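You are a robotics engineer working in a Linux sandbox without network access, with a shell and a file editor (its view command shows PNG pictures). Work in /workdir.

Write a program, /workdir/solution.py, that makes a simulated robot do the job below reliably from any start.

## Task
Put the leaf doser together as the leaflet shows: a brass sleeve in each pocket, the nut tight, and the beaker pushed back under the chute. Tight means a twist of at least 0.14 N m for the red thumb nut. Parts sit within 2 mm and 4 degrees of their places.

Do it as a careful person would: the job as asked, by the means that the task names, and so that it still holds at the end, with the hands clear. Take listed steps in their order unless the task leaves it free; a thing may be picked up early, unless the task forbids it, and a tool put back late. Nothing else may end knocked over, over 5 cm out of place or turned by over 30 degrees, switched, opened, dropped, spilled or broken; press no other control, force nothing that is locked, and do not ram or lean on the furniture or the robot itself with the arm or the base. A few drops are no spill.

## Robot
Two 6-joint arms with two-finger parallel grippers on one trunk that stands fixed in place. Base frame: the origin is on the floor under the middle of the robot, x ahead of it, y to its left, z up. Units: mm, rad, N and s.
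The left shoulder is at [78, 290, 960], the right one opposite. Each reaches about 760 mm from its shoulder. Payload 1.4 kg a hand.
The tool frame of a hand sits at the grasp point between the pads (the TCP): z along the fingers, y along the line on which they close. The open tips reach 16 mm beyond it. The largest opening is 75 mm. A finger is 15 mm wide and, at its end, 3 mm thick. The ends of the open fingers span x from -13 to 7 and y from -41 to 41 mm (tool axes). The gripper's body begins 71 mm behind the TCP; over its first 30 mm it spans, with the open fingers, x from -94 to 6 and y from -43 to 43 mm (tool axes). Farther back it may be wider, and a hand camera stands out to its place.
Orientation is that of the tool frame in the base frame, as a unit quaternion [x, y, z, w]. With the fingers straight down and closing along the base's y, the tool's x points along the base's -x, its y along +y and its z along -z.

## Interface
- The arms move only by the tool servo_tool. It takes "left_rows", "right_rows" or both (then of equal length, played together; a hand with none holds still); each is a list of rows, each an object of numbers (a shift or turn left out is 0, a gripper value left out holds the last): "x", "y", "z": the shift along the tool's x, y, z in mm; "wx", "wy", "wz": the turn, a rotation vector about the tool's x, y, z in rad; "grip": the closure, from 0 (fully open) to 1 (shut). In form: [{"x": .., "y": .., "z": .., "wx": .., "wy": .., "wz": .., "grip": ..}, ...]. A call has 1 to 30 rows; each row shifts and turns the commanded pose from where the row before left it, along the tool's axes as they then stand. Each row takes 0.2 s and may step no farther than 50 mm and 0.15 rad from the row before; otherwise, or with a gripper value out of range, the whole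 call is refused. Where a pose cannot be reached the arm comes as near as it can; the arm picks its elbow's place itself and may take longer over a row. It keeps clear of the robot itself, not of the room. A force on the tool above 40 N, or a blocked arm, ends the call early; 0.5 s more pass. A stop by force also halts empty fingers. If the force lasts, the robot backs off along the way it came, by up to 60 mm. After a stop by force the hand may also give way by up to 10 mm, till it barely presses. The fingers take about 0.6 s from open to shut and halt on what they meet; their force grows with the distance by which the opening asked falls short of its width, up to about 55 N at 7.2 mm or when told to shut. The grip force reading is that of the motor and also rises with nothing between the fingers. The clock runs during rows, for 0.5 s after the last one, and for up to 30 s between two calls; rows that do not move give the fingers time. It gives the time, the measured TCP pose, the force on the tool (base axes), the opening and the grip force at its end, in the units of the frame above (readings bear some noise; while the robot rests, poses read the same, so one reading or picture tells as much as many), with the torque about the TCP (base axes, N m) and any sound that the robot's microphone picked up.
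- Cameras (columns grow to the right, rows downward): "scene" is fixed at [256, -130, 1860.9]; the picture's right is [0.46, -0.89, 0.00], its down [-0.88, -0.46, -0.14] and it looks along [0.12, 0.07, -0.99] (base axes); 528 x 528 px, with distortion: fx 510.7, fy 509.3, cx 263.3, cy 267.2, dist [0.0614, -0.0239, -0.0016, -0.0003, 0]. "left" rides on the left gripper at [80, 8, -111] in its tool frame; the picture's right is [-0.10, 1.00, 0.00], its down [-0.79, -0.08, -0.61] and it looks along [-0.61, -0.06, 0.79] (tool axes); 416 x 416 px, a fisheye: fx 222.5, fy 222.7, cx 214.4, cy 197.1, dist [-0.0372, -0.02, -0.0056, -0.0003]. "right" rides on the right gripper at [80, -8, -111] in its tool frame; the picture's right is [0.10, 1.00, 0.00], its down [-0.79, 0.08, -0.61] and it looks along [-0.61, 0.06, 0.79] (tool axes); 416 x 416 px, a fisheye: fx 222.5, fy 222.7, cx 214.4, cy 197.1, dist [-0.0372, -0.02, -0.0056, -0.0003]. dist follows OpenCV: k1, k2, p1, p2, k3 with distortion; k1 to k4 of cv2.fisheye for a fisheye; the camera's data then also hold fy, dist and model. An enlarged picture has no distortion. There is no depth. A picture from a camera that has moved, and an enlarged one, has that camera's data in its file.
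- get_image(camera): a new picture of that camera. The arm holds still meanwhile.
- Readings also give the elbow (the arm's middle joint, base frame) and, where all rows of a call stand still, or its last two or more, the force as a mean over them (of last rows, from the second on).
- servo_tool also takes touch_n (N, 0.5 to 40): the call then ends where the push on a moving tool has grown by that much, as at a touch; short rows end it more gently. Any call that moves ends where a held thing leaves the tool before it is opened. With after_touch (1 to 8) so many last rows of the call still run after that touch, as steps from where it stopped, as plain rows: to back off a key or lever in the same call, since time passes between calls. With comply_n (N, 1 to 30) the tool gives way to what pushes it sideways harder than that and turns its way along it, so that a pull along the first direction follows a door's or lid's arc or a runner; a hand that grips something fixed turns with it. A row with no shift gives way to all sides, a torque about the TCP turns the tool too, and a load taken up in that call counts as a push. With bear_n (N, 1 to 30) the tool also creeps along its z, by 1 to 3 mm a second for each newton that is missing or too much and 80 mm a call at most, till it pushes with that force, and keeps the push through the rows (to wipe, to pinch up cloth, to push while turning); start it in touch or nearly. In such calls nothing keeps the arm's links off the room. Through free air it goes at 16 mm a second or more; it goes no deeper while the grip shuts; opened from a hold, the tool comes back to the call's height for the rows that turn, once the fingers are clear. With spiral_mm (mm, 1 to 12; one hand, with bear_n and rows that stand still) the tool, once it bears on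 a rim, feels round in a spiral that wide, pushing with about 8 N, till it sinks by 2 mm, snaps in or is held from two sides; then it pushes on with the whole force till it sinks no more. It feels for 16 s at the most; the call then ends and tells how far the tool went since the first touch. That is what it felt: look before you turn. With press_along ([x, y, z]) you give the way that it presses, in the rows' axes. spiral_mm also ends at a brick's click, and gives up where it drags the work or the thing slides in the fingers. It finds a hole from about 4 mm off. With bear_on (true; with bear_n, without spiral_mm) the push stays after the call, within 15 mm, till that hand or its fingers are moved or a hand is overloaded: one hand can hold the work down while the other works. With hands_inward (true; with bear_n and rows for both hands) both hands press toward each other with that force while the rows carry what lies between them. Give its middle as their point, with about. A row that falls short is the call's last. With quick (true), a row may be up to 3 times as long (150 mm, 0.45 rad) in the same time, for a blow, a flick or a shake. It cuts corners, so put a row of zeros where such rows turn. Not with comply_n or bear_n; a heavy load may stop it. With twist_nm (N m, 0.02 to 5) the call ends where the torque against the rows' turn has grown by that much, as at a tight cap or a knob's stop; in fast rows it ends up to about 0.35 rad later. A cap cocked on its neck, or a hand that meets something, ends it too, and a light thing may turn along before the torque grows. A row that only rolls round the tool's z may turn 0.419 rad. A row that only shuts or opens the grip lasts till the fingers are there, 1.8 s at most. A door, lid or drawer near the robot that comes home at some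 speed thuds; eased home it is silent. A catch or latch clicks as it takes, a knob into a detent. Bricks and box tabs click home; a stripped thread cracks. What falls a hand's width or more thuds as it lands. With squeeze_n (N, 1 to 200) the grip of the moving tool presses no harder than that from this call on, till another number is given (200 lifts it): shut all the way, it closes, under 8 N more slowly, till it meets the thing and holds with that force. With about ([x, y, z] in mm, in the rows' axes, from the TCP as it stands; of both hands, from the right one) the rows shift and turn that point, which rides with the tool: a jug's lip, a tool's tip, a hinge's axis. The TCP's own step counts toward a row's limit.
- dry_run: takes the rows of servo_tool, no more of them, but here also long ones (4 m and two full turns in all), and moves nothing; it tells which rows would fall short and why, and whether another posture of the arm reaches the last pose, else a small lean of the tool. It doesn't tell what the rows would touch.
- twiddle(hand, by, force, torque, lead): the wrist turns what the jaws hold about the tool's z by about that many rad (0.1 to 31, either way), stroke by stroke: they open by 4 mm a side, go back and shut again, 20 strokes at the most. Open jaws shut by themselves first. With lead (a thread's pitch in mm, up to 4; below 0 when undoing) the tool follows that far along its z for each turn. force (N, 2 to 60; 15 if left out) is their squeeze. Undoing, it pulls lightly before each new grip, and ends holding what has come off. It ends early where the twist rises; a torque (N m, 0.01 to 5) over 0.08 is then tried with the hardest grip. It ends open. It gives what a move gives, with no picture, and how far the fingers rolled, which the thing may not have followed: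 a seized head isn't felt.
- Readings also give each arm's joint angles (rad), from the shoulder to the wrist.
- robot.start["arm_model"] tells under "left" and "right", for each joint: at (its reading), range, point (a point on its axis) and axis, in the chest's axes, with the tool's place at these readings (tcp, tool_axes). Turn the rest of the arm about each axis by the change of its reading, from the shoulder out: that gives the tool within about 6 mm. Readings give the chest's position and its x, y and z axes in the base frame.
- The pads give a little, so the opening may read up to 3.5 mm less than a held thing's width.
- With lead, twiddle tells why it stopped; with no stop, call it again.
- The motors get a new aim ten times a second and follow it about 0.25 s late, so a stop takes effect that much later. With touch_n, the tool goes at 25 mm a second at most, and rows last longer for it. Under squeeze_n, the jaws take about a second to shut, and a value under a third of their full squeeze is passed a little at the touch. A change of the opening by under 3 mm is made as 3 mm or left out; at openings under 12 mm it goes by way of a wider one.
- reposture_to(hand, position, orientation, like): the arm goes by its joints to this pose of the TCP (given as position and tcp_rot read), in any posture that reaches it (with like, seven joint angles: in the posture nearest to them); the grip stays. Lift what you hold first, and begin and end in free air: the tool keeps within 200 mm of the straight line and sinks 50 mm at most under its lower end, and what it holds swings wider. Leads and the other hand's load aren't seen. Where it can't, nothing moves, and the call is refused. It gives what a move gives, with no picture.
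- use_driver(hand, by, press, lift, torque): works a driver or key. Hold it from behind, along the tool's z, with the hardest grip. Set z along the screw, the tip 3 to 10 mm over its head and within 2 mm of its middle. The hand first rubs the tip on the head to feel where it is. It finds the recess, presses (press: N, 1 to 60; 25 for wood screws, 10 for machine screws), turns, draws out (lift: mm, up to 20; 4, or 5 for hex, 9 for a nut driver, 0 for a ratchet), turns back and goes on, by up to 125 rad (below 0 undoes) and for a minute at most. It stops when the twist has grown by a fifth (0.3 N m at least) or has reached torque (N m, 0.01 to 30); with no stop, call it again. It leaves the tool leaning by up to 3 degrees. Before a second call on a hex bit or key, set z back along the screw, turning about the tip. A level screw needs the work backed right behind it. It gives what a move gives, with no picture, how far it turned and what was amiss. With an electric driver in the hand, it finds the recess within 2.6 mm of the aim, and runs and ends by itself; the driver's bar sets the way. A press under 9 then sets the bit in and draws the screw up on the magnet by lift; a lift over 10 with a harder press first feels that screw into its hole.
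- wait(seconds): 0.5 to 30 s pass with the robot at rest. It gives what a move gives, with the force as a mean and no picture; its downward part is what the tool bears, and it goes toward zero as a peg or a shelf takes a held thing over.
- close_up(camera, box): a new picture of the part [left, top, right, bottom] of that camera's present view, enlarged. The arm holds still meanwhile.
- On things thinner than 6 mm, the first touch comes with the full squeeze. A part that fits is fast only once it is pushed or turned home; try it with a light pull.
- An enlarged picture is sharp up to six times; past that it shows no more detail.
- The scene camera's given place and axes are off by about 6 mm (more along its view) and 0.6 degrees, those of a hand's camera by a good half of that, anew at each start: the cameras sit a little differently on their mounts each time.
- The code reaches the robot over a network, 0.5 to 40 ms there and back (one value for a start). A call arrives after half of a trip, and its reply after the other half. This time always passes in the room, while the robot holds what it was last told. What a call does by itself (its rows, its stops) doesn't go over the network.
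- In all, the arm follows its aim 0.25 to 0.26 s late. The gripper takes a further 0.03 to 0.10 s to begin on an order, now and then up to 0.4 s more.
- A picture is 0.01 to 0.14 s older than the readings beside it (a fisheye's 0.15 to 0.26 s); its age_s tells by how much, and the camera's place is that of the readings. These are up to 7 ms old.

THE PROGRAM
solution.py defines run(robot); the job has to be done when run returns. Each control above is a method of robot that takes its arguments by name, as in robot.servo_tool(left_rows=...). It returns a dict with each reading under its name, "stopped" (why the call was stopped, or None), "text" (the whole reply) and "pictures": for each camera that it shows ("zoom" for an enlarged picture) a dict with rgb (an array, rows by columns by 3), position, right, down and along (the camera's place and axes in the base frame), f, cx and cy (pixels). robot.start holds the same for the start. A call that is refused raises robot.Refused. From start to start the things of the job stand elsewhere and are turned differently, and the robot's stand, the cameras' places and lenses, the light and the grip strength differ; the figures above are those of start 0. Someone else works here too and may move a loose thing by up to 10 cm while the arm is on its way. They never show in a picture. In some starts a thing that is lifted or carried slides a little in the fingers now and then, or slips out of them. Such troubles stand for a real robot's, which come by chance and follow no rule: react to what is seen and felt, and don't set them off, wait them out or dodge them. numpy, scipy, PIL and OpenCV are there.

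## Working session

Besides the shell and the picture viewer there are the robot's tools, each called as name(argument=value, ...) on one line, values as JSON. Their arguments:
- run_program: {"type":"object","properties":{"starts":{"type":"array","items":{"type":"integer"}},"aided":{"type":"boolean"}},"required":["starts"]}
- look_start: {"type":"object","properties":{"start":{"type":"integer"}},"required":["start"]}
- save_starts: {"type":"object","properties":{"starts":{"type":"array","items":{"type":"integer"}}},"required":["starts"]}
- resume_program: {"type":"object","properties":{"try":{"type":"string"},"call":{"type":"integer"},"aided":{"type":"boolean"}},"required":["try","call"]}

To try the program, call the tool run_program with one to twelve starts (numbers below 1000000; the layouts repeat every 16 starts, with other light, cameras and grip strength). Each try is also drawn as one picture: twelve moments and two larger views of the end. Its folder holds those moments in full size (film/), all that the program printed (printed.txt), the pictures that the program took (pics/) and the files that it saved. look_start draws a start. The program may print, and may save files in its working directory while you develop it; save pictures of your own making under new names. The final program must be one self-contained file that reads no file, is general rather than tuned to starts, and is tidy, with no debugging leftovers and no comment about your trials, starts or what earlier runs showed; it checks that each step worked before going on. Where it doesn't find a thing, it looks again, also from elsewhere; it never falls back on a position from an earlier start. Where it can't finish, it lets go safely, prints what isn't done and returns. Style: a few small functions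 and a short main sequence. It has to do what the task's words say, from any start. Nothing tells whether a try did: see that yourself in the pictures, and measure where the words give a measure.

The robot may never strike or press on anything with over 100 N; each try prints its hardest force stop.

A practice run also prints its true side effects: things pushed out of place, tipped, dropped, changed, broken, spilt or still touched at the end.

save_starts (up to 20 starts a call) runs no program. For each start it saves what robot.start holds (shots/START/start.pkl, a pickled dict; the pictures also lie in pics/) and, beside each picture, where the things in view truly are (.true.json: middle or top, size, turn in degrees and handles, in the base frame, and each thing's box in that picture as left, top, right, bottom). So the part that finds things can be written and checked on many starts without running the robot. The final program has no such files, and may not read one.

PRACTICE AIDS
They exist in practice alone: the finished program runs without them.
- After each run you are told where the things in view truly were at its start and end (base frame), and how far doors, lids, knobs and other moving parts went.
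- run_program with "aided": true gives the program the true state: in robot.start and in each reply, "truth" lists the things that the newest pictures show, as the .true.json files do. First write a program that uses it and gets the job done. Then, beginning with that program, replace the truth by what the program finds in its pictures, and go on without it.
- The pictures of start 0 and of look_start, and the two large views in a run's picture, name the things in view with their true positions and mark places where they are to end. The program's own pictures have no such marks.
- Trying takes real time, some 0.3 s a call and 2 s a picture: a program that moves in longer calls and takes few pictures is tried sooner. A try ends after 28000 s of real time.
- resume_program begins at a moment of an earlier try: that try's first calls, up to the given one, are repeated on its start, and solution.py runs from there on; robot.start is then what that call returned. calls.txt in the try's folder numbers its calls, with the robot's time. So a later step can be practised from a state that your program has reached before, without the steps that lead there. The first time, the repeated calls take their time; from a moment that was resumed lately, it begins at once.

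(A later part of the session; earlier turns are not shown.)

```bash
cd /workdir && cat src/c_*.py src/d_*.py
```

```text
# ------------------------------------------------------------------ vision

RANDOM = np.random.default_rng(0)
TONES = np.sqrt(np.arange(256, dtype=np.float32) / 255 + 0.02)
GREY_AND_HUES = np.array([(1 / 3, 1 / 3, 1 / 3), (1.5, -1.5, 0), (0.6, 0.6, -1.2)])


def camera_pose(picture):
    T = shift(*picture['position'])
    T[:3, :3] = Rotation.from_matrix(np.c_[picture['right'], picture['down'], picture['along']]).as_matrix()
    return T


def raw_pixels(lens, points):
    """Where points in a camera's frame lie in its plain, distorted picture."""
    K = np.array([[lens['f'], 0, lens['cx']], [0, lens['fy'], lens['cy']], [0, 0, 1.]])
    model = cv2.fisheye if lens['model'] == 'fisheye' else cv2
    points = np.c_[points[:, :2], points[:, Z].clip(1)]
    return model.projectPoints(points[None], np.zeros(3), np.zeros(3), K, np.array(lens['dist'], float))[0].reshape(-1, 2)


class View:
    """An enlarged picture and its gradients."""

    def __init__(self, picture):
        self.rgb, self.f = np.asarray(picture['rgb'], np.uint8), picture['f']
        self.centre, self.size = np.array([picture['cx'], picture['cy']]), np.array(self.rgb.shape[1::-1])
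        channels = cv2.transform(cv2.GaussianBlur(cv2.LUT(self.rgb, TONES), (0, 0), 1), GREY_AND_HUES)
        self.gx, self.gy = (cv2.Sobel(channels, cv2.CV_32F, dx, 1 - dx, scale=1 / 8) for dx in (1, 0))
        self.maps = {}

    def pixels(self, points):
        return self.f * points[:, :2] / points[:, 2:].clip(1) + self.centre

    def shows(self, points):
        u = self.pixels(points)
        return (points[:, Z] > 15) & (u > 3).all(1) & (u < self.size - 4).all(1)

    def edge_maps(self, cell):
        """Coarse maps of edge strength, one for each of twelve directions."""
        if cell not in self.maps:
            xx, xy, yy = (np.einsum('ijk,ijk->ij', a, b) for a, b in ((self.gx,) * 2, (self.gx, self.gy), (self.gy,) * 2))
            maps = []
            for c, s in zip(np.cos(angles(24)[:12]).tolist(), np.sin(angles(24)[:12]).tolist()):
                across = abs(c * c * xx + 2 * c * s * xy + s * s * yy)
                strength = (np.sqrt(across) - 2 * np.sqrt(abs(xx + yy - across)) - 0.002).clip(0)
                strength = cv2.dilate(strength / (strength + 0.008), np.ones((cell | 1, cell | 1), np.uint8))
                maps.append(cv2.GaussianBlur(strength, (0, 0), 0.6 * cell)[::cell, ::cell].copy())
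            self.maps[cell] = np.array(maps) - 0.7 * cv2.GaussianBlur(np.mean(maps, 0), (0, 0), 3)
        return self.maps[cell]

    def peaks(self, u, normals, span):
        """Offsets and strengths of the four best edges along each normal."""
        offsets = np.arange(-span, span + .1, 0.5)
        at = (u[:, None] + normals[:, None] * offsets[:, None]).astype(np.float32)
        gx, gy = (cv2.remap(g, at, None, cv2.INTER_LINEAR) for g in (self.gx, self.gy))
        nx, ny = normals.T[..., None, None]
        across, along = norm(gx * nx + gy * ny, axis=2), norm(gx * ny - gy * nx, axis=2)
        a, b, c = across[:, :-2], across[:, 1:-1], across[:, 2:]
        strength = (b - 1.5 * along[:, 1:-1] - 0.002).clip(0) * ((b > a) & (b >= c))
        exact = offsets[1:-1] + np.clip(0.25 * (a - c) / np.minimum(a - 2 * b + c, -1e-9), -1, 1)
        best = np.argsort(-strength, 1)[:, :4]
        exact, strength = np.take_along_axis(exact, best, 1), np.take_along_axis(strength, best, 1)
        return exact, strength / (strength + 0.01)


def mosaic(whole, tiles):
    """One picture, as sharp as the tiles, of the part of the whole picture that they cover."""
    f = np.median([tile['f'] for tile in tiles])
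    boxes = np.array([(np.array([(0, 0), tile['rgb'].shape[1::-1]]) - (tile['cx'], tile['cy'])) * f / tile['f']
                      for tile in tiles])
    centre, size = -boxes.min((0, 1)), tuple(np.ptp(boxes, axis=(0, 1)).astype(int))

    def warp(picture, image):
        k = f / picture['f']
        corner = centre - k * np.array([picture['cx'], picture['cy']])
        return cv2.warpAffine(np.asarray(image, np.uint8), np.c_[k * np.eye(2), corner], size)
    rgb = warp(whole, whole['rgb'])
    for tile in tiles:
        covered = warp(tile, np.full(tile['rgb'].shape[:2], 255)) == 255
        part = warp(tile, tile['rgb'])[covered]
        rgb[covered] = (part * np.median((rgb[covered][::9] + 1.) / (part[::9] + 1.)) + 0.5).clip(0, 255)
    return dict(rgb=rgb, f=f, cx=centre[X], cy=centre[Y])


def outline(view, shape, C, covers=(), most=400):
    """The edge samples that show of a shape at pose C in the camera: points, pixels, normals."""
    points, tangents = shape.edges(inv(C)[:3, 3])
    k = np.flatnonzero(view.shows(carry(C, points)))
    k = k[::len(k) // (2 * most) + 1]
    for other, T in [(shape, C), *covers]:
        k = k[~other.hides(carry(inv(T) @ C, points[k]), inv(T)[:3, 3])]
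    u = view.pixels(carry(C, points[k]))
    along = view.pixels(carry(C, points[k] + 0.1 * tangents[k])) - u
    length = norm(along, axis=1) + 1e-9
    even = np.flatnonzero(np.diff(np.floor(np.cumsum(np.minimum(1, length * 12 * C[Z, 3] / view.f))), prepend=0))
    even = even[np.unique(u[even] // 2.5 @ (1, 4096), return_index=True)[1]]
    return points[k][even], u[even], (along[:, ::-1] * (-1, 1) / length[:, None])[even]


def agreement(view, shape, C, covers):
    """The share of the outline that the picture bears out, with weight on its weakest direction."""
    _, u, normals = outline(view, shape, C, covers)
    if len(u) < 10:
        return 0
    offsets, strengths = view.peaks(u, normals, 3)
    support = (strengths * np.exp(-0.5 * (offsets / 1.2) ** 2)).max(1)
    ways = (normals @ [np.cos(angles(16)[:8]), np.sin(angles(16)[:8])]) ** 4
    return (support.sum() / (len(u) + 10) + (support @ ways / (ways.sum(0) + 4)).min()) / 2


def skin_pixels(view, shape, C, covers=(), most=60):
    points = carry(C, shape.skin[::len(shape.skin) // (2 * most) + 1])
    points = points[view.shows(points)]
    for other, T in [(shape, C), *covers]:
        points = points[~other.hides(carry(inv(T), points), inv(T)[:3, 3])]
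    return view.pixels(points)


def gather(maps, u, cell, half):
    """The sum of each map at its pixel, for all shifts of up to half cells."""
    total = np.zeros((2 * half + 1, 2 * half + 1), np.float32)
    for grid, (x, y) in zip(maps, (np.round(u / cell).astype(int) - half).tolist()):
        window = grid[max(y, 0):y + 2 * half + 1, max(x, 0):x + 2 * half + 1]
        total[max(-y, 0):, max(-x, 0):][:len(window), :window.shape[1]] += window
    return total


def slide(view, shape, C, reach, cell, covers=(), colour=None):
    """Shifts the outline by up to reach pixels: the best score, and the ray to the shape's middle there."""
    _, u, normals = outline(view, shape, C, covers, 160)
    half, maps = int(reach / cell) + 1, view.edge_maps(cell)
    ways = np.round(np.arctan2(normals[:, Y], normals[:, X]) / np.pi * 12).astype(int) % 12
    scores = gather([maps[way] for way in ways], u, cell, half) / (len(u) + 10)
    if colour is not None:
        u = skin_pixels(view, shape, C, covers, 30)
        scores *= np.minimum(1, 2 * gather([colour[::cell, ::cell]] * len(u), u, cell, half) / (len(u) + 1))
    ray = carry(C, shape.middle)[0]
    offset = np.array(np.unravel_index(scores.argmax(), scores.shape)[::-1]) - half
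    return scores.max(), ray + np.r_[offset * cell * ray[Z] / view.f, 0]


def refine(views, shape, C, prior, info, covers, stages=((12, 30), (6, 12), (4, 1))):
    """Draws a pose onto the edges near it: the pose, what the pictures tell of it, and its score."""
    for span, starts in stages:
        rows = []
        for view in views:
            points, u, normals = outline(view, shape, C, covers)
            if len(u) > 5:
                depth = carry(C, points)[:, 2:]
                pull = np.c_[normals * view.f, ((view.centre - u) * normals).sum(1)] / depth @ C[:3, :3]
                rows.append((np.c_[pull, np.cross(points, pull)], *view.peaks(u, normals, span)))
        if not rows:
            return C, 0 * info, 0
        J, offsets, strengths = (np.vstack(column) for column in zip(*rows))
        error, squares = between(prior, C), (J[:, :, None] * J[:, None]).reshape(-1, 36)
        x = RANDOM.normal(size=(starts, 6)) @ np.linalg.cholesky(inv(J.T @ J / len(J) * (7 / span) ** 2 + info)).T
        x[0] = 0
        for sigma in np.r_[np.geomspace(span / 4, 0.9, 7), [0.9] * 3]:
            support = strengths * np.exp(-0.5 * ((offsets - (x @ J.T)[..., None]) / sigma) ** 2)
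            weights = 1 / (support.sum(2) + 0.3) / (8 * sigma ** 2)
            H = (weights * support.sum(2) @ squares).reshape(-1, 6, 6)
            x = np.linalg.solve(H + info, (weights * (support * offsets).sum(2) @ J - info @ error)[..., None])[..., 0]
        scores = support.max(2).sum(1) / (len(J) + 10)
        best = np.argmax(scores - 0.004 * ((x + error) @ info * (x + error)).sum(1))
        C = C @ step(x[best])
    return C, H[best], scores[best]


def fit(views, shape, prior, doubt, covers=()):
    """The pose in the camera that suits the pictures and a prior with the covariance doubt."""
    info, root = inv(doubt), np.linalg.cholesky(doubt)
    guesses = [prior @ step(root @ x) for x in RANDOM.normal(size=(14, 6))]
    reach = 4 * np.std([views[0].pixels(carry(C, shape.middle))[0] for C in guesses], axis=0).max()
    starts = [prior]
    if reach > 12:
        slid = [(*slide(views[0], shape, C, min(reach, 200), 3 if reach < 70 else 5, covers), C)
                for C in [prior] + guesses]
        starts += [swing(carry(C, shape.middle)[0], ray) @ C for _, ray, C in sorted(slid, key=lambda s: -s[0])[:3]]
    fits = [refine(views, shape, C, prior, info, covers) for C in starts]
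    return max(fits, key=lambda one: one[2] - 0.004 * between(prior, one[0]) @ info @ between(prior, one[0]))
# ------------------------------------------------------------- the bench

# Hue (degrees), saturation and value of each part, once the board is balanced to BOARD_COLOUR.
BOARD_COLOUR = np.array([130, 96, 74])
COLOURS = {
    'lid': ((200, 245), (.25, 1), (.1, 9)), 'wheel': ((-60, 300), (0, .36), (.6, 9)),
    'cover': ((-60, 300), (0, .2), (.25, 1.5)), 'nut': ((-15, 11), (.45, 1), (.1, 9)),
    'beaker': ((33, 55), (.52, 1), (.2, 9)), 'hopper': ((-60, 60), (0, .42), (0, 9)),
    'chute': ((9, 26), (.55, 1), (.08, 9)), 'sleeve': ((23, 42), (.56, 1), (.08, 9)),
}
TOPS = ('table', 'board')
FAIR = 0.36
COUNTS = dict.fromkeys(COLOURS, 1) | {'sleeve': len(POCKETS)}
# The two (r, z) corners on which a part lies when it has fallen over.
FLANKS = {'sleeve': ((14.9, 0), (14.9, 30)), 'chute': ((14.2, 8), (16, 34)), 'nut': ((15, 0), (15.2, 31)),
          'hopper': ((15.7, 3), (40, 73)), 'beaker': ((21.5, 0), (21.5, 42))}


def lying(kind):
    (r0, z0), (r1, z1) = FLANKS[kind]
    T = spin(Y, np.arctan2(z1 - z0, r1 - r0)) @ shift(-r0, 0, -z0)
    return shift(-carry(T, SHAPES[kind].middle)[0, X]) @ T


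def rests(kind):
    """The ways in which a part may rest on a level top."""
    yaws = {'wheel': angles(30)[:6], 'cover': angles(36)}.get(kind, [0])
    found = list(spin(Z, yaws) @ shift(-SHAPES[kind].middle[X]))
    if kind in FLANKS:
        found += list(spin(Z, angles(24)[:12 if kind == 'sleeve' else 24]) @ lying(kind))
        found += [shift(z=2 * SHAPES[kind].middle[Z]) @ spin(X, np.pi)] * (kind != 'sleeve')
    return found


class Thing:
    def __init__(self, kind, pose):
        self.kind, self.shape, self.pose = kind, SHAPES[kind], pose
        self.seat, self.mounted, self.seen = None, False, True

    @property
    def middle(self):
        return carry(self.pose, self.shape.middle)[0]

    def doubt(self, across, up, lean, yaw):
        """A covariance in the thing's own axes, from sigmas in the room's axes about its middle."""
        R = self.pose[:3, :3].T
        A = np.block([[R, np.cross(np.eye(3), self.shape.middle) @ R], [0 * R, R]])
        return A @ spread(across, across, up, lean, lean, yaw) @ A.T

    @property
    def points(self):
        return carry(self.pose, self.shape.points)

    def distance(self, points):
        return self.shape.distance(carry(inv(self.pose), points))


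class Sight:
    """An enlarged picture, where it was taken from, and what stands in front of the bench in it."""

    def __init__(self, view, camera, covers=(), slop=0):
        self.view, self.camera, self.covers = view, camera, list(covers)
        self.doubt = spread(*[slop] * 3, *[slop / 300] * 3)

    def covered_by(self, things, target):
        """The shapes, with their poses in the camera, that may hide some of the target."""
        def in_front(thing):
            a, b = thing.middle - self.camera[:3, 3], target.middle - self.camera[:3, 3]
            aside = norm(a - b * np.clip(a @ b / (b @ b), 0, 1))
            return thing.kind not in (*TOPS, 'rings', 'wall') and aside < thing.shape.radius + target.shape.radius
        return self.covers + [(thing.shape, inv(self.camera) @ thing.pose) for thing in things
                              if thing is not target and thing.kind not in target.kind and in_front(thing)]

    def colours(self, board):
        points = carry(inv(self.camera) @ board.pose, [
            (x, y, 0) for x in range(-110, 110, 15) for y in range(-350, 350, 15) if abs(y) > 90])
        x, y = self.view.pixels(points[self.view.shows(points)]).astype(int).T
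        gain = BOARD_COLOUR / np.median(self.view.rgb[y, x] + 1., 0) if len(x) > 20 else 1.2
        hsv = cv2.cvtColor(cv2.GaussianBlur(self.view.rgb * np.float32(gain / 255), (0, 0), 1), cv2.COLOR_RGB2HSV)
        hsv[..., 0] = (hsv[..., 0] + 60) % 360 - 60
        return hsv


class Bench:
    """The table with all that is known to be on it."""

    def __init__(self, pose):
        self.pose = pose
        self.stand, self.board, self.table = (Thing(kind, pose) for kind in ('stand', 'board', 'table'))
        self.fixtures = [self.stand, self.board, self.table, Thing('rings', pose), Thing('wall', pose)]
        self.parts = []

    def things(self, but=None):
        return [thing for thing in self.fixtures + self.parts if thing is not but]

    def all(self, kind):
        return [part for part in self.parts if part.kind == kind]

    def loose(self, kind):
        return [part for part in self.all(kind) if not part.mounted]

    def level(self, points):
        """The height of the top below each point."""
        x, y, _ = carry(inv(self.pose), points).T

        def over(xs, ys):
            return (x > xs[0]) & (x < xs[1]) & (y > ys[0]) & (y < ys[1])
        return BOARD_TOP + np.select([over(BASE_X, BASE_Y), over(BOARD_X, BOARD_Y), over(TABLE_X, TABLE_Y)],
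                                     [BASE_TOP, 0, -BOARD], -BOARD - 0.5)

    def footing(self, part):
        """The heights of the tops on which a part may bear."""
        points = part.points
        feet = points[points[:, Z] < points[:, Z].min() + (10 if tilt(part.pose) < 1 else 3)][::4]
        return np.unique([self.level(feet + (x, y, 0)) for x in (-2, 2) for y in (-2, 2)])

    def doubt(self, part, across):
        flat = len(self.footing(part)) == 1 and not 0.04 < tilt(part.pose) < 1
        return part.doubt(across, *((0.7, 0.005 if tilt(part.pose) < 1 else 0.05) if flat else (5, 0.15)), 0.12)

    def spots(self, spacing):
        points = carry(self.pose, [(x, y, 0) for x in np.arange(TABLE_X[0] + 20, 330, spacing)
                                   for y in np.arange(TABLE_Y[0] + 60, TABLE_Y[1] - 30, spacing)])
        return np.c_[points[:, :2], self.level(points)]

    def candidates(self, sight, kind, mask, spots):
        """Rough poses at which edges and colour speak for the part, the best first."""
        view, camera, shape, found = sight.view, sight.camera, SHAPES[kind], []
        for spot in spots:
            ray = carry(inv(camera), spot + (0, 0, shape.middle[Z]))
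            scale, (x, y) = view.f / ray[0, Z], view.pixels(ray)[0].astype(int)
            wide = int(scale * (50 + shape.radius / 2))
            if not view.shows(ray)[0] or mask[max(y - wide, 0):y + wide, max(x - wide, 0):x + wide].sum() < 0.3 * (
                    scale * shape.radius) ** 2:
                continue
            for T in shift(*spot) @ rests(kind):
                score, ray = slide(view, shape, inv(camera) @ T, 45 * scale, 3, (), mask)
                ray, middle = camera[:3, :3] @ ray, carry(T, shape.middle)[0]
                lift = self.level(camera[:3, 3] + ray * (middle[Z] - camera[Z, 3]) / ray[Z])[0] - spot[Z]
                found.append((score, shift(*(camera[:3, 3] + ray * (middle[Z] + lift - camera[Z, 3]) / ray[Z]
                                             - middle)) @ T))
        return sorted(found, key=lambda pair: -pair[0])

    def fits_in(self, part):
        """Whether the part is on the table and clear of all else that is known."""
        points = carry(part.pose, part.shape.skin[::5])
        return self.table.distance(np.r_[part.middle[:2], BOARD_TOP - 25])[0] < 8 and all(
            np.mean(other.distance(points) < 1) < 0.25 and norm(other.middle - part.middle) > 20
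            for other in self.things(part) if other.kind not in TOPS)

    def settle(self, part, eye):
        """Moves a part along the line of sight until it bears on the top."""
        ray, points = (part.middle - eye) / norm(part.middle - eye), part.points[::3]

        def misfit(t):
            return abs((points[:, Z] + t * ray[Z] - self.level(points + t * ray)).min()) + 0.05 * abs(t)
        part.pose = shift(*ray * min(np.arange(-25, 25), key=misfit)) @ part.pose

    def judge(self, sight, part, mask):
        """Fits a rough pose to the picture and scores it; a fallen part needs the better evidence."""
        covers = sight.covered_by(self.things(), part)
        for _ in range(2):
            C = fit([sight.view], part.shape, inv(sight.camera) @ part.pose, self.doubt(part, 2) + sight.doubt, covers)[0]
            part.pose = sight.camera @ C
            tops = self.footing(part)
            if len(tops) == 1:
                part.pose = shift(z=tops[0] - part.points[:, Z].min()) @ part.pose
                break
            self.settle(part, sight.camera[:3, 3])
        x, y = skin_pixels(sight.view, part.shape, C, covers).astype(int).T
        colour = min(1, (3 if part.kind == 'hopper' else 2) * mask[y, x].sum() / (len(x) + 3))
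        return agreement(sight.view, part.shape, C, covers) * colour * (0.75 if tilt(part.pose) > 2.2 else 1)

    def in_plain_view(self, sight, part):
        C, covers = inv(sight.camera) @ part.pose, sight.covered_by(self.things(), part)
        return sight.view.shows(carry(C, part.shape.points)).all() and (
            len(skin_pixels(sight.view, part.shape, C, covers)) > 0.7 * len(skin_pixels(sight.view, part.shape, C)))

    def search(self, sight, kind, mask, hints):
        """The parts of a kind that the picture shows and that are not known yet, the surest first."""
        for thing in self.parts + self.fixtures[5:]:
            corners = carry(inv(sight.camera) @ thing.pose, thing.shape.points)
            if corners[:, Z].min() > 15:
                cv2.fillConvexPoly(mask, cv2.convexHull(sight.view.pixels(corners).astype(np.int32)), 0)
        judged = [(self.judge(sight, part, mask), part) for part in hints]
        most = len(hints) + 4 + 5 * (COUNTS[kind] - len(self.all(kind)))
        for rough, T in self.candidates(sight, kind, mask, self.spots(70 if sight.camera[Z, 3] > 1300 else 45)):
            part = Thing(kind, T)
            near = [other for _, other in judged[len(hints):] if norm(other.middle - part.middle) < 15]
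            if rough > 0.1 and len(judged) < most and len(near) < 4 and self.fits_in(part):
                if all(norm(other.pose[:3, Z] - T[:3, Z]) > 0.3 or kind in ('wheel', 'cover') for other in near):
                    judged.append((self.judge(sight, part, mask), part))
        self.judged[kind] = judged
        return [part for score, part in sorted(judged, key=lambda pair: -pair[0]) if score > FAIR]

    def update(self, sight, target=None):
        """Checks the loose parts against a picture and adds the missing ones that it shows; the target is sought anew."""
        hsv, added = sight.colours(self.board), []
        self.judged = {}
        for kind in COUNTS:
            mask = cv2.inRange(hsv, *np.array(COLOURS[kind], np.float32).T.copy()) / np.float32(255)
            doubted = [part for part in self.loose(kind) if part is target or (
                self.in_plain_view(sight, part) and self.judge(sight, Thing(kind, part.pose), mask) < FAIR)]
            self.parts = [part for part in self.parts if part not in doubted]
            if len(self.all(kind)) < COUNTS[kind]:
                found = self.search(sight, kind, mask, [Thing(kind, part.pose) for part in doubted])
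                for part in found + [part for part in doubted if part is not target]:
                    if len(self.all(kind)) < COUNTS[kind] and self.fits_in(part):
                        self.parts.append(part)
                        added += [part] * (part in found)
        return added


def locate(sight, shape, poses, reach, cell):
    """Of these poses, each shifted level by up to reach pixels, the one that the picture shows best."""
    def tried(T):
        C = inv(sight.camera) @ T
        score, ray = slide(sight.view, shape, C, reach, cell)
        ray, middle = sight.camera[:3, :3] @ ray, carry(T, shape.middle)[0]
        return score, shift(*(sight.camera[:3, 3] + ray * (middle[Z] - sight.camera[Z, 3]) / ray[Z] - middle)) @ T
    return max(map(tried, poses), key=lambda pair: pair[0])[1]
```

```bash
cd /workdir && cat src/e_*.py src/f_*.py
```

```text
# ---------------------------------------------------------------- the arms

READY, PARKED = np.array([0.2, -0.3, 1.7, 1.2, 0, 0]), np.array([1.8, -0.5, 2, 1.4, 0, 0])
FULL_GAP, BACK_OFF, UP = 75, 42, np.array([0, 0, 1.])
FOREARM, BODY = [(x, 0, CRANK) for x in (120, 180, FORE)], make_body()
# How far the joints trail their aims when they turn down and up, and how much more for each N m of weight.
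LAGS, LAG_GROWTH = np.array([[-4, -4, -11, -14, -9, -7], [4, 2, 8, 11, 7, 8]]) / 1000, np.array([0, .0018, 0, 0, 0, 0])
# The readings' errors: offset, give under weight and scale of each joint, then the shifts of shoulder and tool.
ERROR_DOUBT = spread(.015, .035, .05, .035, .03, .03, 0, .002, .005, .01, .01, .006, *[.01] * 6, 12, 12, 3, 2, 2, 3)
ERROR_DRIFT = np.array([.002, .003, .004, .005, .005, .005])
AIM_RESET = 'the commanded pose is now the measured one'
GRASP_DOUBT, SLIDE_DOUBT = spread(2.5, .7, 2.5, .03, .08, .03), spread(6, .7, 6, .03, .12, .03)


class Arm:
    """One arm: its moves, and what it has learned of its own errors."""

    def __init__(self, robot, name, both):
        self.robot, self.name, self.side, self.both = robot, name, SIDES[name], both
        self.lens, self.hand = robot.start['pictures'][name], make_hand(SIDES[name])
        self.radii = np.r_[self.hand[:, 3], [48] * len(FOREARM)]
        self.note(robot.start)
        self.aim = links(self.side, self.q)[-1]
        self.mount = inv(self.aim) @ camera_pose(self.lens)
        self.errors, self.doubt, self.sag = np.zeros(len(ERROR_DOUBT)), ERROR_DOUBT.copy(), np.zeros(6)
        self.held, self.grasp = None, None

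    def note(self, reply):
        """Takes in the readings; a stop by force sets the aims of both arms to where they are."""
        q = np.array(reply[self.name + '_joint angles'])[[0, 1, 3, 4, 5, 6]] - (0, 0, 0, 0, TURN / 4, 0)
        self.q, self.gap = q * (-self.side, 1, 1, 1, self.side, -self.side), reply[self.name + '_finger_gap']
        self.stopped, self.reply = reply.get('stopped'), reply
        if AIM_RESET in (self.stopped or ''):
            self.aim = links(self.side, self.q)[-1]

    def aim_at(self, T):
        """Gives the arm a known aim close by, if it will take it."""
        with suppress(self.robot.Refused):
            self.note(self.robot.reposture_to(
                hand=self.name, position=T[:3, 3].tolist(), like=self.reply[self.name + '_joint angles'],
                orientation=Rotation.from_matrix(T[:3, :3]).as_quat().tolist()))
            self.aim = self.aim if self.stopped else T
            return True

    def misreading(self, q, errors):
        return errors[..., :6] + errors[..., 6:12] * weight_torques(self.side, q) + errors[..., 12:18] * (
            q - (0, 0.5, 1.5, 0.6, 0, 0))

    def tool_at(self, q, errors=None):
        """Where the tool truly is at these joint readings."""
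        e = self.errors if errors is None else errors
        return shift(*e.T[18:21]) @ links(self.side, q + self.misreading(q, e))[-1] @ shift(*e.T[21:])

    def joints_for(self, T):
        """The joint readings at which the tool is truly at T."""
        q = solve(self.side, shift(*-self.errors[18:21]) @ T @ shift(*-self.errors[21:]))
        return q - self.misreading(q - self.errors[:6], self.errors)

    @property
    def tool(self):
        return self.tool_at(self.q)

    @property
    def camera(self):
        return self.tool @ self.mount

    @property
    def parked(self):
        return self.q[0] * self.side > PARKED[0] - 0.1

    def clearances(self, q, gap, things, load=np.zeros((0, 3))):
        """For each posture, how far each sphere of hand, forearm and load is from the things and the robot's body."""
        frames = links(self.side, q)
        hand = self.hand[:, :3] + np.multiply.outer(gap, np.outer(self.hand[:, 4], (0, 1, 0)))
        as_read, points = (np.concatenate([carry(tool, hand), carry(frames[2], FOREARM), carry(tool, load)], 1)
                           for tool in (frames[-1], self.tool_at(q)))
        nearest = BODY.distance(as_read)
        for thing in things:
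            near = ((points - thing.middle) ** 2).sum(2) < (thing.shape.radius + 90) ** 2
            nearest[near] = np.minimum(nearest[near], thing.distance(points[near]))
        nearest[:, :len(self.radii)] -= self.radii
        return nearest

    def drive(self, aims, gap=None, **options):
        """Plays one row for each set of joint aims; the rows are rounded as the robot rounds them, to keep track of its aim."""
        rows = []
        for T in links(self.side, aims)[-1]:
            six = between(self.aim, T)
            six = np.r_[six[:3].round(1), np.radians(np.degrees(six[3:]).round(2))]
            self.aim = self.aim @ step(six)
            rows.append(dict(zip(('x', 'y', 'z', 'wx', 'wy', 'wz'), six.tolist())))
        if gap is not None:
            rows[0]['grip'] = round(1 - min(gap / FULL_GAP, 1), 3)
        before, reply = self.q, self.robot.servo_tool(**{self.name + '_rows': rows}, **options)
        for arm in self.both:
            arm.note(reply)
        self.doubt[:6, :6] += np.diag(ERROR_DRIFT ** 2 * (abs(self.q - before) + 0.1))
        if self.stopped or 'out of reach' in reply['text'] and not self.aim_at(self.aim):
            if AIM_RESET not in (self.stopped or ''):
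                any(self.aim_at(shift(x, 0, z) @ links(self.side, self.q)[-1]) for x, z in product((0, 12, -12), (8, 25)))
            raise Trouble(reply['stopped'] or 'the arm fell short')

    def follow(self, aims, gap=None, **options):
        """Drives through the aims in steps that a row allows, and comes to rest."""
        aims = np.vstack([solve(self.side, self.aim), aims])
        if not np.isfinite(aims).all():
            raise Trouble('out of reach')
        rows = []
        for a, b in zip(aims, aims[1:]):
            moves = 8 * np.diff(links(self.side, np.linspace(a, b, 9))[-1], axis=0)
            count = max(norm(moves[:, :3, 3], axis=1).max() / 36, norm(moves[:, :3, :3], axis=(1, 2)).max() / 0.18)
            rows += list(np.linspace(a, b, 2 + int(count))[1:])
        rows = np.array(rows + rows[-1:] * 2)
        for first in range(0, len(rows), 30):
            self.drive(rows[first:first + 30], gap, **options)

    def set_gap(self, gap, **options):
        self.follow([solve(self.side, self.aim)], gap, **options)

    def glide(self, path, **options):
        """Leads the joints along a path, each aim as far ahead as its joint trails; gives what is left to go."""
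        lead, aims = solve(self.side, self.aim) - self.q, []
        for last, q, more in zip([self.q, *path], path, LAG_GROWTH * abs(weight_torques(self.side, path))):
            lead = np.clip(lead + 8 * (q - last), self.sag + LAGS[0] - more, self.sag + LAGS[1] + more)
            aims.append(q + lead)
        self.follow(aims, **options)
        return path[-1] - self.q

    def line(self, start, offset):
        """Postures along a straight line, as far as the arm reaches."""
        q = self.joints_for(shift(*np.outer(offset, np.linspace(0, 1, 5 + int(norm(offset) / 12)))) @ start)
        if slack(q[0]) < -0.02:
            raise Trouble('out of reach')
        return q[np.logical_and.accumulate(slack(q) > min(0, slack(q[0]) - 1e-6))]

    def shift_by(self, offset, **options):
        return self.glide(self.line(self.tool, offset), **options)

    def approach(self, goal, back, free=True):
        """Comes to a tool pose from goal + back after a run-up for every joint, so that their lag is known."""
        q = self.line(goal, back)[::-1]
        if len(q) < 4:
            raise Trouble('out of reach')
        ways = np.where(q[-1] - q[3] > -0.006, 1, -1)
        q[:3] -= np.outer((1, 2 / 3, 1 / 3), ways * (0.016 - (q[3] - q[0]) * ways).clip(0))
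        left = self.glide(np.vstack([self.line(self.tool, (goal[:3, 3] + back - self.tool[:3, 3]) * 0.7), q[0], q]))
        if free and norm((self.tool - goal)[:3, 3]) > 10 and norm(self.reply[self.name + '_contact_force']) > 15:
            raise Trouble('something is in the way of the hand')
        self.sag = np.clip(self.sag + free * 0.55 * left.clip(-0.03, 0.03), -0.06, 0.06)

    def grip(self, part, grasp, **options):
        self.set_gap(0, **options)
        self.held, self.grasp, self.sag = part, grasp, np.zeros(6)

    def lift(self):
        """Raises what has been gripped, and learns how far its weight bends the arm."""
        self.sag[1:4] = 0.7 * self.shift_by(BACK_OFF * UP)[1:4]

    def let_go(self, wider=16):
        self.held, self.sag = None, np.zeros(6)
        self.set_gap(self.gap + wider)

    def travel(self, end, things, gap=None):
        """Goes to a posture by the shortest of several arcs that keeps clear of the things."""
        if not np.isfinite(end).all():
            raise Trouble('out of reach')
        for other in self.both:
            if other is not self and end[0] * self.side < PARKED[0] - 0.1:
                other.park(things)
        load = np.zeros((0, 3)) if self.held is None else carry(self.grasp, self.held.shape.points[::15])
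        things = [thing for thing in things if thing is not self.held]

        def cost(corners):
            q = np.vstack([np.linspace(a, b, 2 + int(abs(b - a).max() / 0.04)) for a, b in zip(corners, corners[1:])])
            room = self.clearances(q, max(self.gap, gap or 0), things, load).min(1)
            tight = min(8, room[0], room[-1]) - room.min()
            if tight > 1 and room.min() < 0:
                return np.inf
            return abs(np.diff(q, axis=0)).max(1) @ (1 + ((40 - room[1:]).clip(0) / 12) ** 2) + 5 * tight
        shares = np.array(list(product((0, 0.12, 0.3, 0.55, 1), repeat=2)))[..., None]
        for scatter in (0, 0.1, 0.2, 0.2, 0.3, 0.3, 0.4, 0.4):
            arcs = np.tile([self.q, self.q, end, end], (len(shares), 1, 1))
            arcs[:, 1:3, 1:4] += shares * (READY[1:4] - arcs[:, 1:3, 1:4])
            arcs[:, 1:3] = np.clip(RANDOM.normal(arcs[:, 1:3], scatter), LIMITS[0] + 0.02, LIMITS[1] - 0.02)
            costs = [cost(arc) for arc in arcs]
            if min(costs) < np.inf:
                return self.follow(arcs[np.argmin(costs), 1:], gap)
        raise Trouble('no free way')

    def park(self, things):
        """Draws the hand in, out of the way of the other arm and of the scene camera."""
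        if not self.parked:
            self.travel(PARKED * (self.side, 1, 1, 1, 1, 1), things)

    def look(self, points, margin=10):
        """An enlarged picture that holds the points, and a margin in mm round them."""
        points = carry(inv(self.camera), points)
        u, size = raw_pixels(self.lens, points), np.array(self.lens['rgb'].shape[1::-1])
        side = np.clip(np.ptp(u, axis=0).max() + 2 * margin * self.lens['f'] / np.median(norm(points, axis=1)), 70, 300)
        corner = np.clip((u.min(0) + u.max(0) - side) / 2, 0, size - side)
        box = np.r_[corner, corner + side].astype(int).tolist()
        return View(self.robot.close_up(camera=self.name, box=box)['pictures']['zoom'])

    def sight(self, view):
        return Sight(view, self.camera, [(make_fingers(self.gap), inv(self.mount))], slop=3)

    def find_fingers(self):
        """Learns from the open fingers where the camera sits on the hand."""
        fingers, doubt = make_fingers(self.gap), spread(2.5, 2.5, 2.5, .006, .006, .006)
        self.mount = inv(fit([self.look(self.tool[:3, 3], 48)], fingers, inv(self.mount), doubt)[0])

    def measure(self, views, thing, doubt, things, least=0.3):
        """Fits a thing to pictures just taken, and shares the surprise between the thing and the arm's errors."""
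        prior, covers = inv(self.camera) @ thing.pose, self.sight(views[0]).covered_by(things, thing)
        nudged = self.tool_at(self.q, self.errors + 1e-4 * np.eye(len(self.errors))) @ self.mount
        A = np.array([between(prior, inv(T) @ thing.pose) for T in nudged]).T * 1e4
        S = A @ self.doubt @ A.T + doubt
        C, H, _ = fit(views, thing.shape, prior, S, covers)
        if agreement(views[0], thing.shape, C, covers) < least:
            return False
        gain = self.doubt @ A.T @ inv(S)
        self.errors = self.errors + gain @ between(prior, C)
        self.doubt = self.doubt - gain @ (S - inv(inv(S) + H)) @ gain.T
        if thing.kind in COUNTS:
            thing.pose = self.camera @ C
        return True

    def measure_grasp(self, views, things):
        """Finds how the held part lies between the fingers."""
        part, pivot = self.held, self.grasp[:3, :3].T
        part.pose = self.tool @ self.grasp
        prior, covers = inv(self.mount) @ self.grasp, self.sight(views[0]).covered_by(things, part)
        A = np.block([[pivot, np.cross(np.eye(3), carry(inv(self.grasp), PAD)[0]) @ pivot], [0 * pivot, pivot]])
        shown, unhidden = (len(outline(views[0], part.shape, prior, some)[1]) for some in (covers, covers[:1]))
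        if self.gap > 1.5 and shown < 0.5 * unhidden:
            return
        fits = []
        for turn, doubt in [(0, GRASP_DOUBT)] + [(turn, SLIDE_DOUBT) for turn in (0, .3, -.3, .6, -.6)]:
            prior = inv(self.mount) @ shift(*PAD) @ spin(Y, turn) @ shift(*-PAD) @ self.grasp
            C = fit(views, part.shape, prior, A @ doubt @ A.T, covers)[0]
            fits.append((agreement(views[0], part.shape, C, covers) - 0.04 * bool(fits) - 0.04 * abs(turn), C))
            if fits[0][0] > 0.42:
                break
        score, C = max(fits, key=lambda pair: pair[0])
        if score < 0.25 or self.gap < 1.5:
            raise Trouble(f'the {part.kind} is not in the fingers')
        self.grasp, part.pose = self.mount @ C, self.camera @ C
# ---------------------------------------------------------------- planning

PAD = np.array([-1.5, 0, 8])
DOWN, HEADROOM, CRAMPED = spin(Y, np.pi), 24, 20
# Where a part is held: x and y of the spot, the height of the fingers' lowest point, the width, the pitches (degrees).
HOLDS = {
    'sleeve': [(0, 0, 13, 29.8, range(-130, 131, 10))],
    'chute': [(0, 0, 27.5, 36, range(-130, 131, 10))],
    'wheel': [(0, 0, 32, 24, range(0, 61, 6))],
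    'cover': [(PITCH_CIRCLE, 0, 15, 40, range(0, 61, 6))],
    'nut': [(0, 0, 19, 30.4, range(-130, 131, 10)), (-6, 0, -9, 30, range(128, 145, 2))],
    'hopper': [(0, y, 98, 3, range(-54, 55, 6)) for y in (39.2, -39.2)] + [(0, y, 102, 3, [58]) for y in (39.2, -39.2)]
              + [(0, 0, 14, 31.4, [*range(-120, -59, 10), *range(80, 121, 10)])],
    'lid': [(0, 0, 14, 18, range(-30, 76, 5))],
    'beaker': [(0, 0, 24, 43, range(-130, 131, 10))],
}
# A fallen part may also be pinched by its two ends, this far from its axis.
END_HOLDS = {'sleeve': 8, 'chute': 7, 'nut': 7, 'beaker': 14}
# How far above its seat a part is clear of the doser, where the close fit begins, and where it is let go.
DEPTHS = {'chute': (39, 33, 13), 'wheel': (55, 43, 0), 'sleeve': (30, 30, 19), 'cover': (25, 12, 0), 'nut': (5, 5, 0.5),
          'hopper': (16, 16, 3), 'lid': (7, 7, 0), 'beaker': (8, 8, 0)}


def symmetries(kind):
    turns = spin(Z, angles({'cover': 1, 'wheel': 5}.get(kind, 36)))
    return np.concatenate([turns, turns @ shift(z=30) @ spin(X, np.pi)]) if kind == 'sleeve' else turns


def grasps(kind):
    """The tool's poses on a part, the gap at which to come, and how awkward each is at the seat."""
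    found = []
    for x, y, foot, width, pitches in HOLDS[kind]:
        for pitch, yaw in product(np.radians(pitches), {'cover': angles(36), 'wheel': angles(35)[:7]}.get(kind, [0])):
            z = foot + 7.7 * abs(np.cos(pitch)) + 7.1 * abs(np.sin(pitch))
            T = shift(x, y, z) @ spin(Z, yaw) @ spin(Y, -pitch) @ DOWN @ shift(*-PAD)
            awkward = 0.6 * (pitch - (1 if kind == 'beaker' else 0.3)) ** 2 + 3 * max(0, pitch - 1)
            found.append((T, min(width + 22, FULL_GAP), awkward + (foot > HOLDS[kind][0][2])))
    for side, up in product((1, -1), (0, 7)) if kind in END_HOLDS else ():
        half = SHAPES[kind].middle[Z]
        T = shift(z=half) @ spin(X, side * TURN / 4) @ shift(-up, 0, -END_HOLDS[kind]) @ shift(*-PAD)
        found.append((T, 2 * half + 20, np.inf))
    return [np.array(column) for column in zip(*found)]


def way_back(kind, T):
    """The line along which the hand comes to a part and leaves it."""
    return -BACK_OFF * T[..., :3, Z] if kind == 'hopper' else np.zeros_like(T[..., :3, Z]) + (0, 0, BACK_OFF)


def effort(arm, tools, gaps, backs, things, leeway=0):
    """What it costs to work at each tool pose and to come there from tool + back; infinite where it can't be done."""
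    costs, k = np.zeros(len(tools)), np.arange(len(tools))
    gaps, backs = gaps + costs, backs + costs[:, None]
    for share in (0, 1, 0.4):
        q = arm.joints_for(shift(*share * backs[k].T) @ tools[k])
        k, q = k[slack(q) > 0.03 - leeway / 100], q[slack(q) > 0.03 - leeway / 100]
        room = arm.clearances(q, gaps[k], things)
        costs[k] += np.exp(-slack(q) / 0.12) + CRAMPED * (slack(q) < 0.07) + 0.05 * q[:, 0] ** 2
        costs[k] += 0.01 * np.exp(-room.clip(0) / 6) @ (1 + arm.radii) + CRAMPED * (room.min(1) < 0)
        k = k[(room + 0.2 * arm.radii).min(1) > -leeway]
    return np.where(np.isin(np.arange(len(tools)), k), costs, np.inf)


def options(arms, kind, poses, things, lift=0):
    """For each arm and grasp, the least effort over poses that are alike, and which pose that is."""
    holds, gaps, _ = grasps(kind)
    tools = (poses[:, None] @ holds).reshape(-1, 4, 4)
    backs = way_back(kind, tools) if not lift else lift * UP
    costs = np.array([effort(arm, tools, np.tile(gaps, len(poses)), backs, things) for arm in arms])
    costs = costs.reshape(len(arms), len(poses), -1)
    return costs.min(1), costs.argmin(1)


def at_rest(arms, part, pose, things):
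    return options(arms, part.kind, pose @ symmetries(part.kind), things + [Thing(part.kind, pose)])


def in_the_way(arms, bench, part):
    """The loose neighbour without which the part could be gripped."""
    for other in sorted(bench.parts, key=lambda other: norm(other.middle - part.middle))[1:5]:
        rest = [thing for thing in bench.things(part) if thing is not other]
        if not other.mounted and np.isfinite(at_rest(arms, part, part.pose, rest)[0].min()):
            return other
    raise Trouble(f'no way to grip the {part.kind}')


def stages(arms, bench, part):
    """Poses in which the part can be set down in between, on free and level places."""
    spots, radius = bench.spots(30), part.shape.radius
    level = [bench.level(spots + offset) == spots[:, Z] for offset in (spin(Z, angles(12)) @ shift(radius + 20))[:, :3, 3]]
    room = np.min([thing.distance(spots + 12 * UP) for thing in bench.things(part) if thing.kind not in TOPS], 0)
    faults = 1000 * ~np.all(level, 0) + 2 * (abs(spots[:, Y] - bench.pose[Y, 3]) - 460).clip(0) + 10 * (radius + 25 - room).clip(0) - room.clip(0, 120)
    best = {np.argmin(faults + abs(norm(spots[:, :2] - (60, 300 * arm.side), axis=1) - reach))
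            for arm, reach in product(arms, (280, 400, 520))}
    return np.array([shift(*spots[k]) @ T for k in best for T in rests(part.kind) if tilt(T) < 2.2])


def plan(arms, bench, wanted, seats, mishaps):
    """The first leg of the easiest way to a seat: what to take, with which arm, tool pose and gap, and where to set it
    down if not there. The more mishaps there have been, the more the choice varies."""
    free = np.isfinite(at_rest(arms, wanted, wanted.pose, bench.things(wanted))[0].min())
    part = wanted if free else in_the_way(arms, bench, wanted)
    kind, others, (clear, _, release) = part.kind, bench.things(part), DEPTHS[part.kind]
    holds, gaps, awkward = grasps(kind)
    start, which = at_rest(arms, part, part.pose, others)
    start += RANDOM.uniform(0, 1.5 * max(0, mishaps - 1), start.shape)
    goal = options(arms, kind, shift(z=release) @ seats, others, clear - release + HEADROOM)[0] if free else np.inf
    first, stage = start + goal + awkward, None
    if first.min() > 2 * CRAMPED:
        places = stages(arms, bench, part)
        middle = np.array([at_rest(arms, part, T, others)[0] for T in places])
        last = (middle + goal + awkward).min((1, 2)) if free else 1e5 / norm(places[:, :3, 3] - wanted.middle, axis=1) ** 2
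        last = np.minimum(last, [2 + ((one + middle).min((1, 2)) + last).min() for one in middle])
        best = np.argmin((start + middle).min((1, 2)) + last)
        if (start + middle[best]).min() + last[best] + CRAMPED / 2 < first.min():
            first, stage = start + middle[best], places[best]
    if not np.isfinite(first.min()):
        raise Trouble(f'no way to take the {kind}')
    a, g = np.unravel_index(first.argmin(), first.shape)
    part.pose = part.pose @ symmetries(kind)[which[a, g]]
    return part, arms[a], holds[g], gaps[g], stage
```

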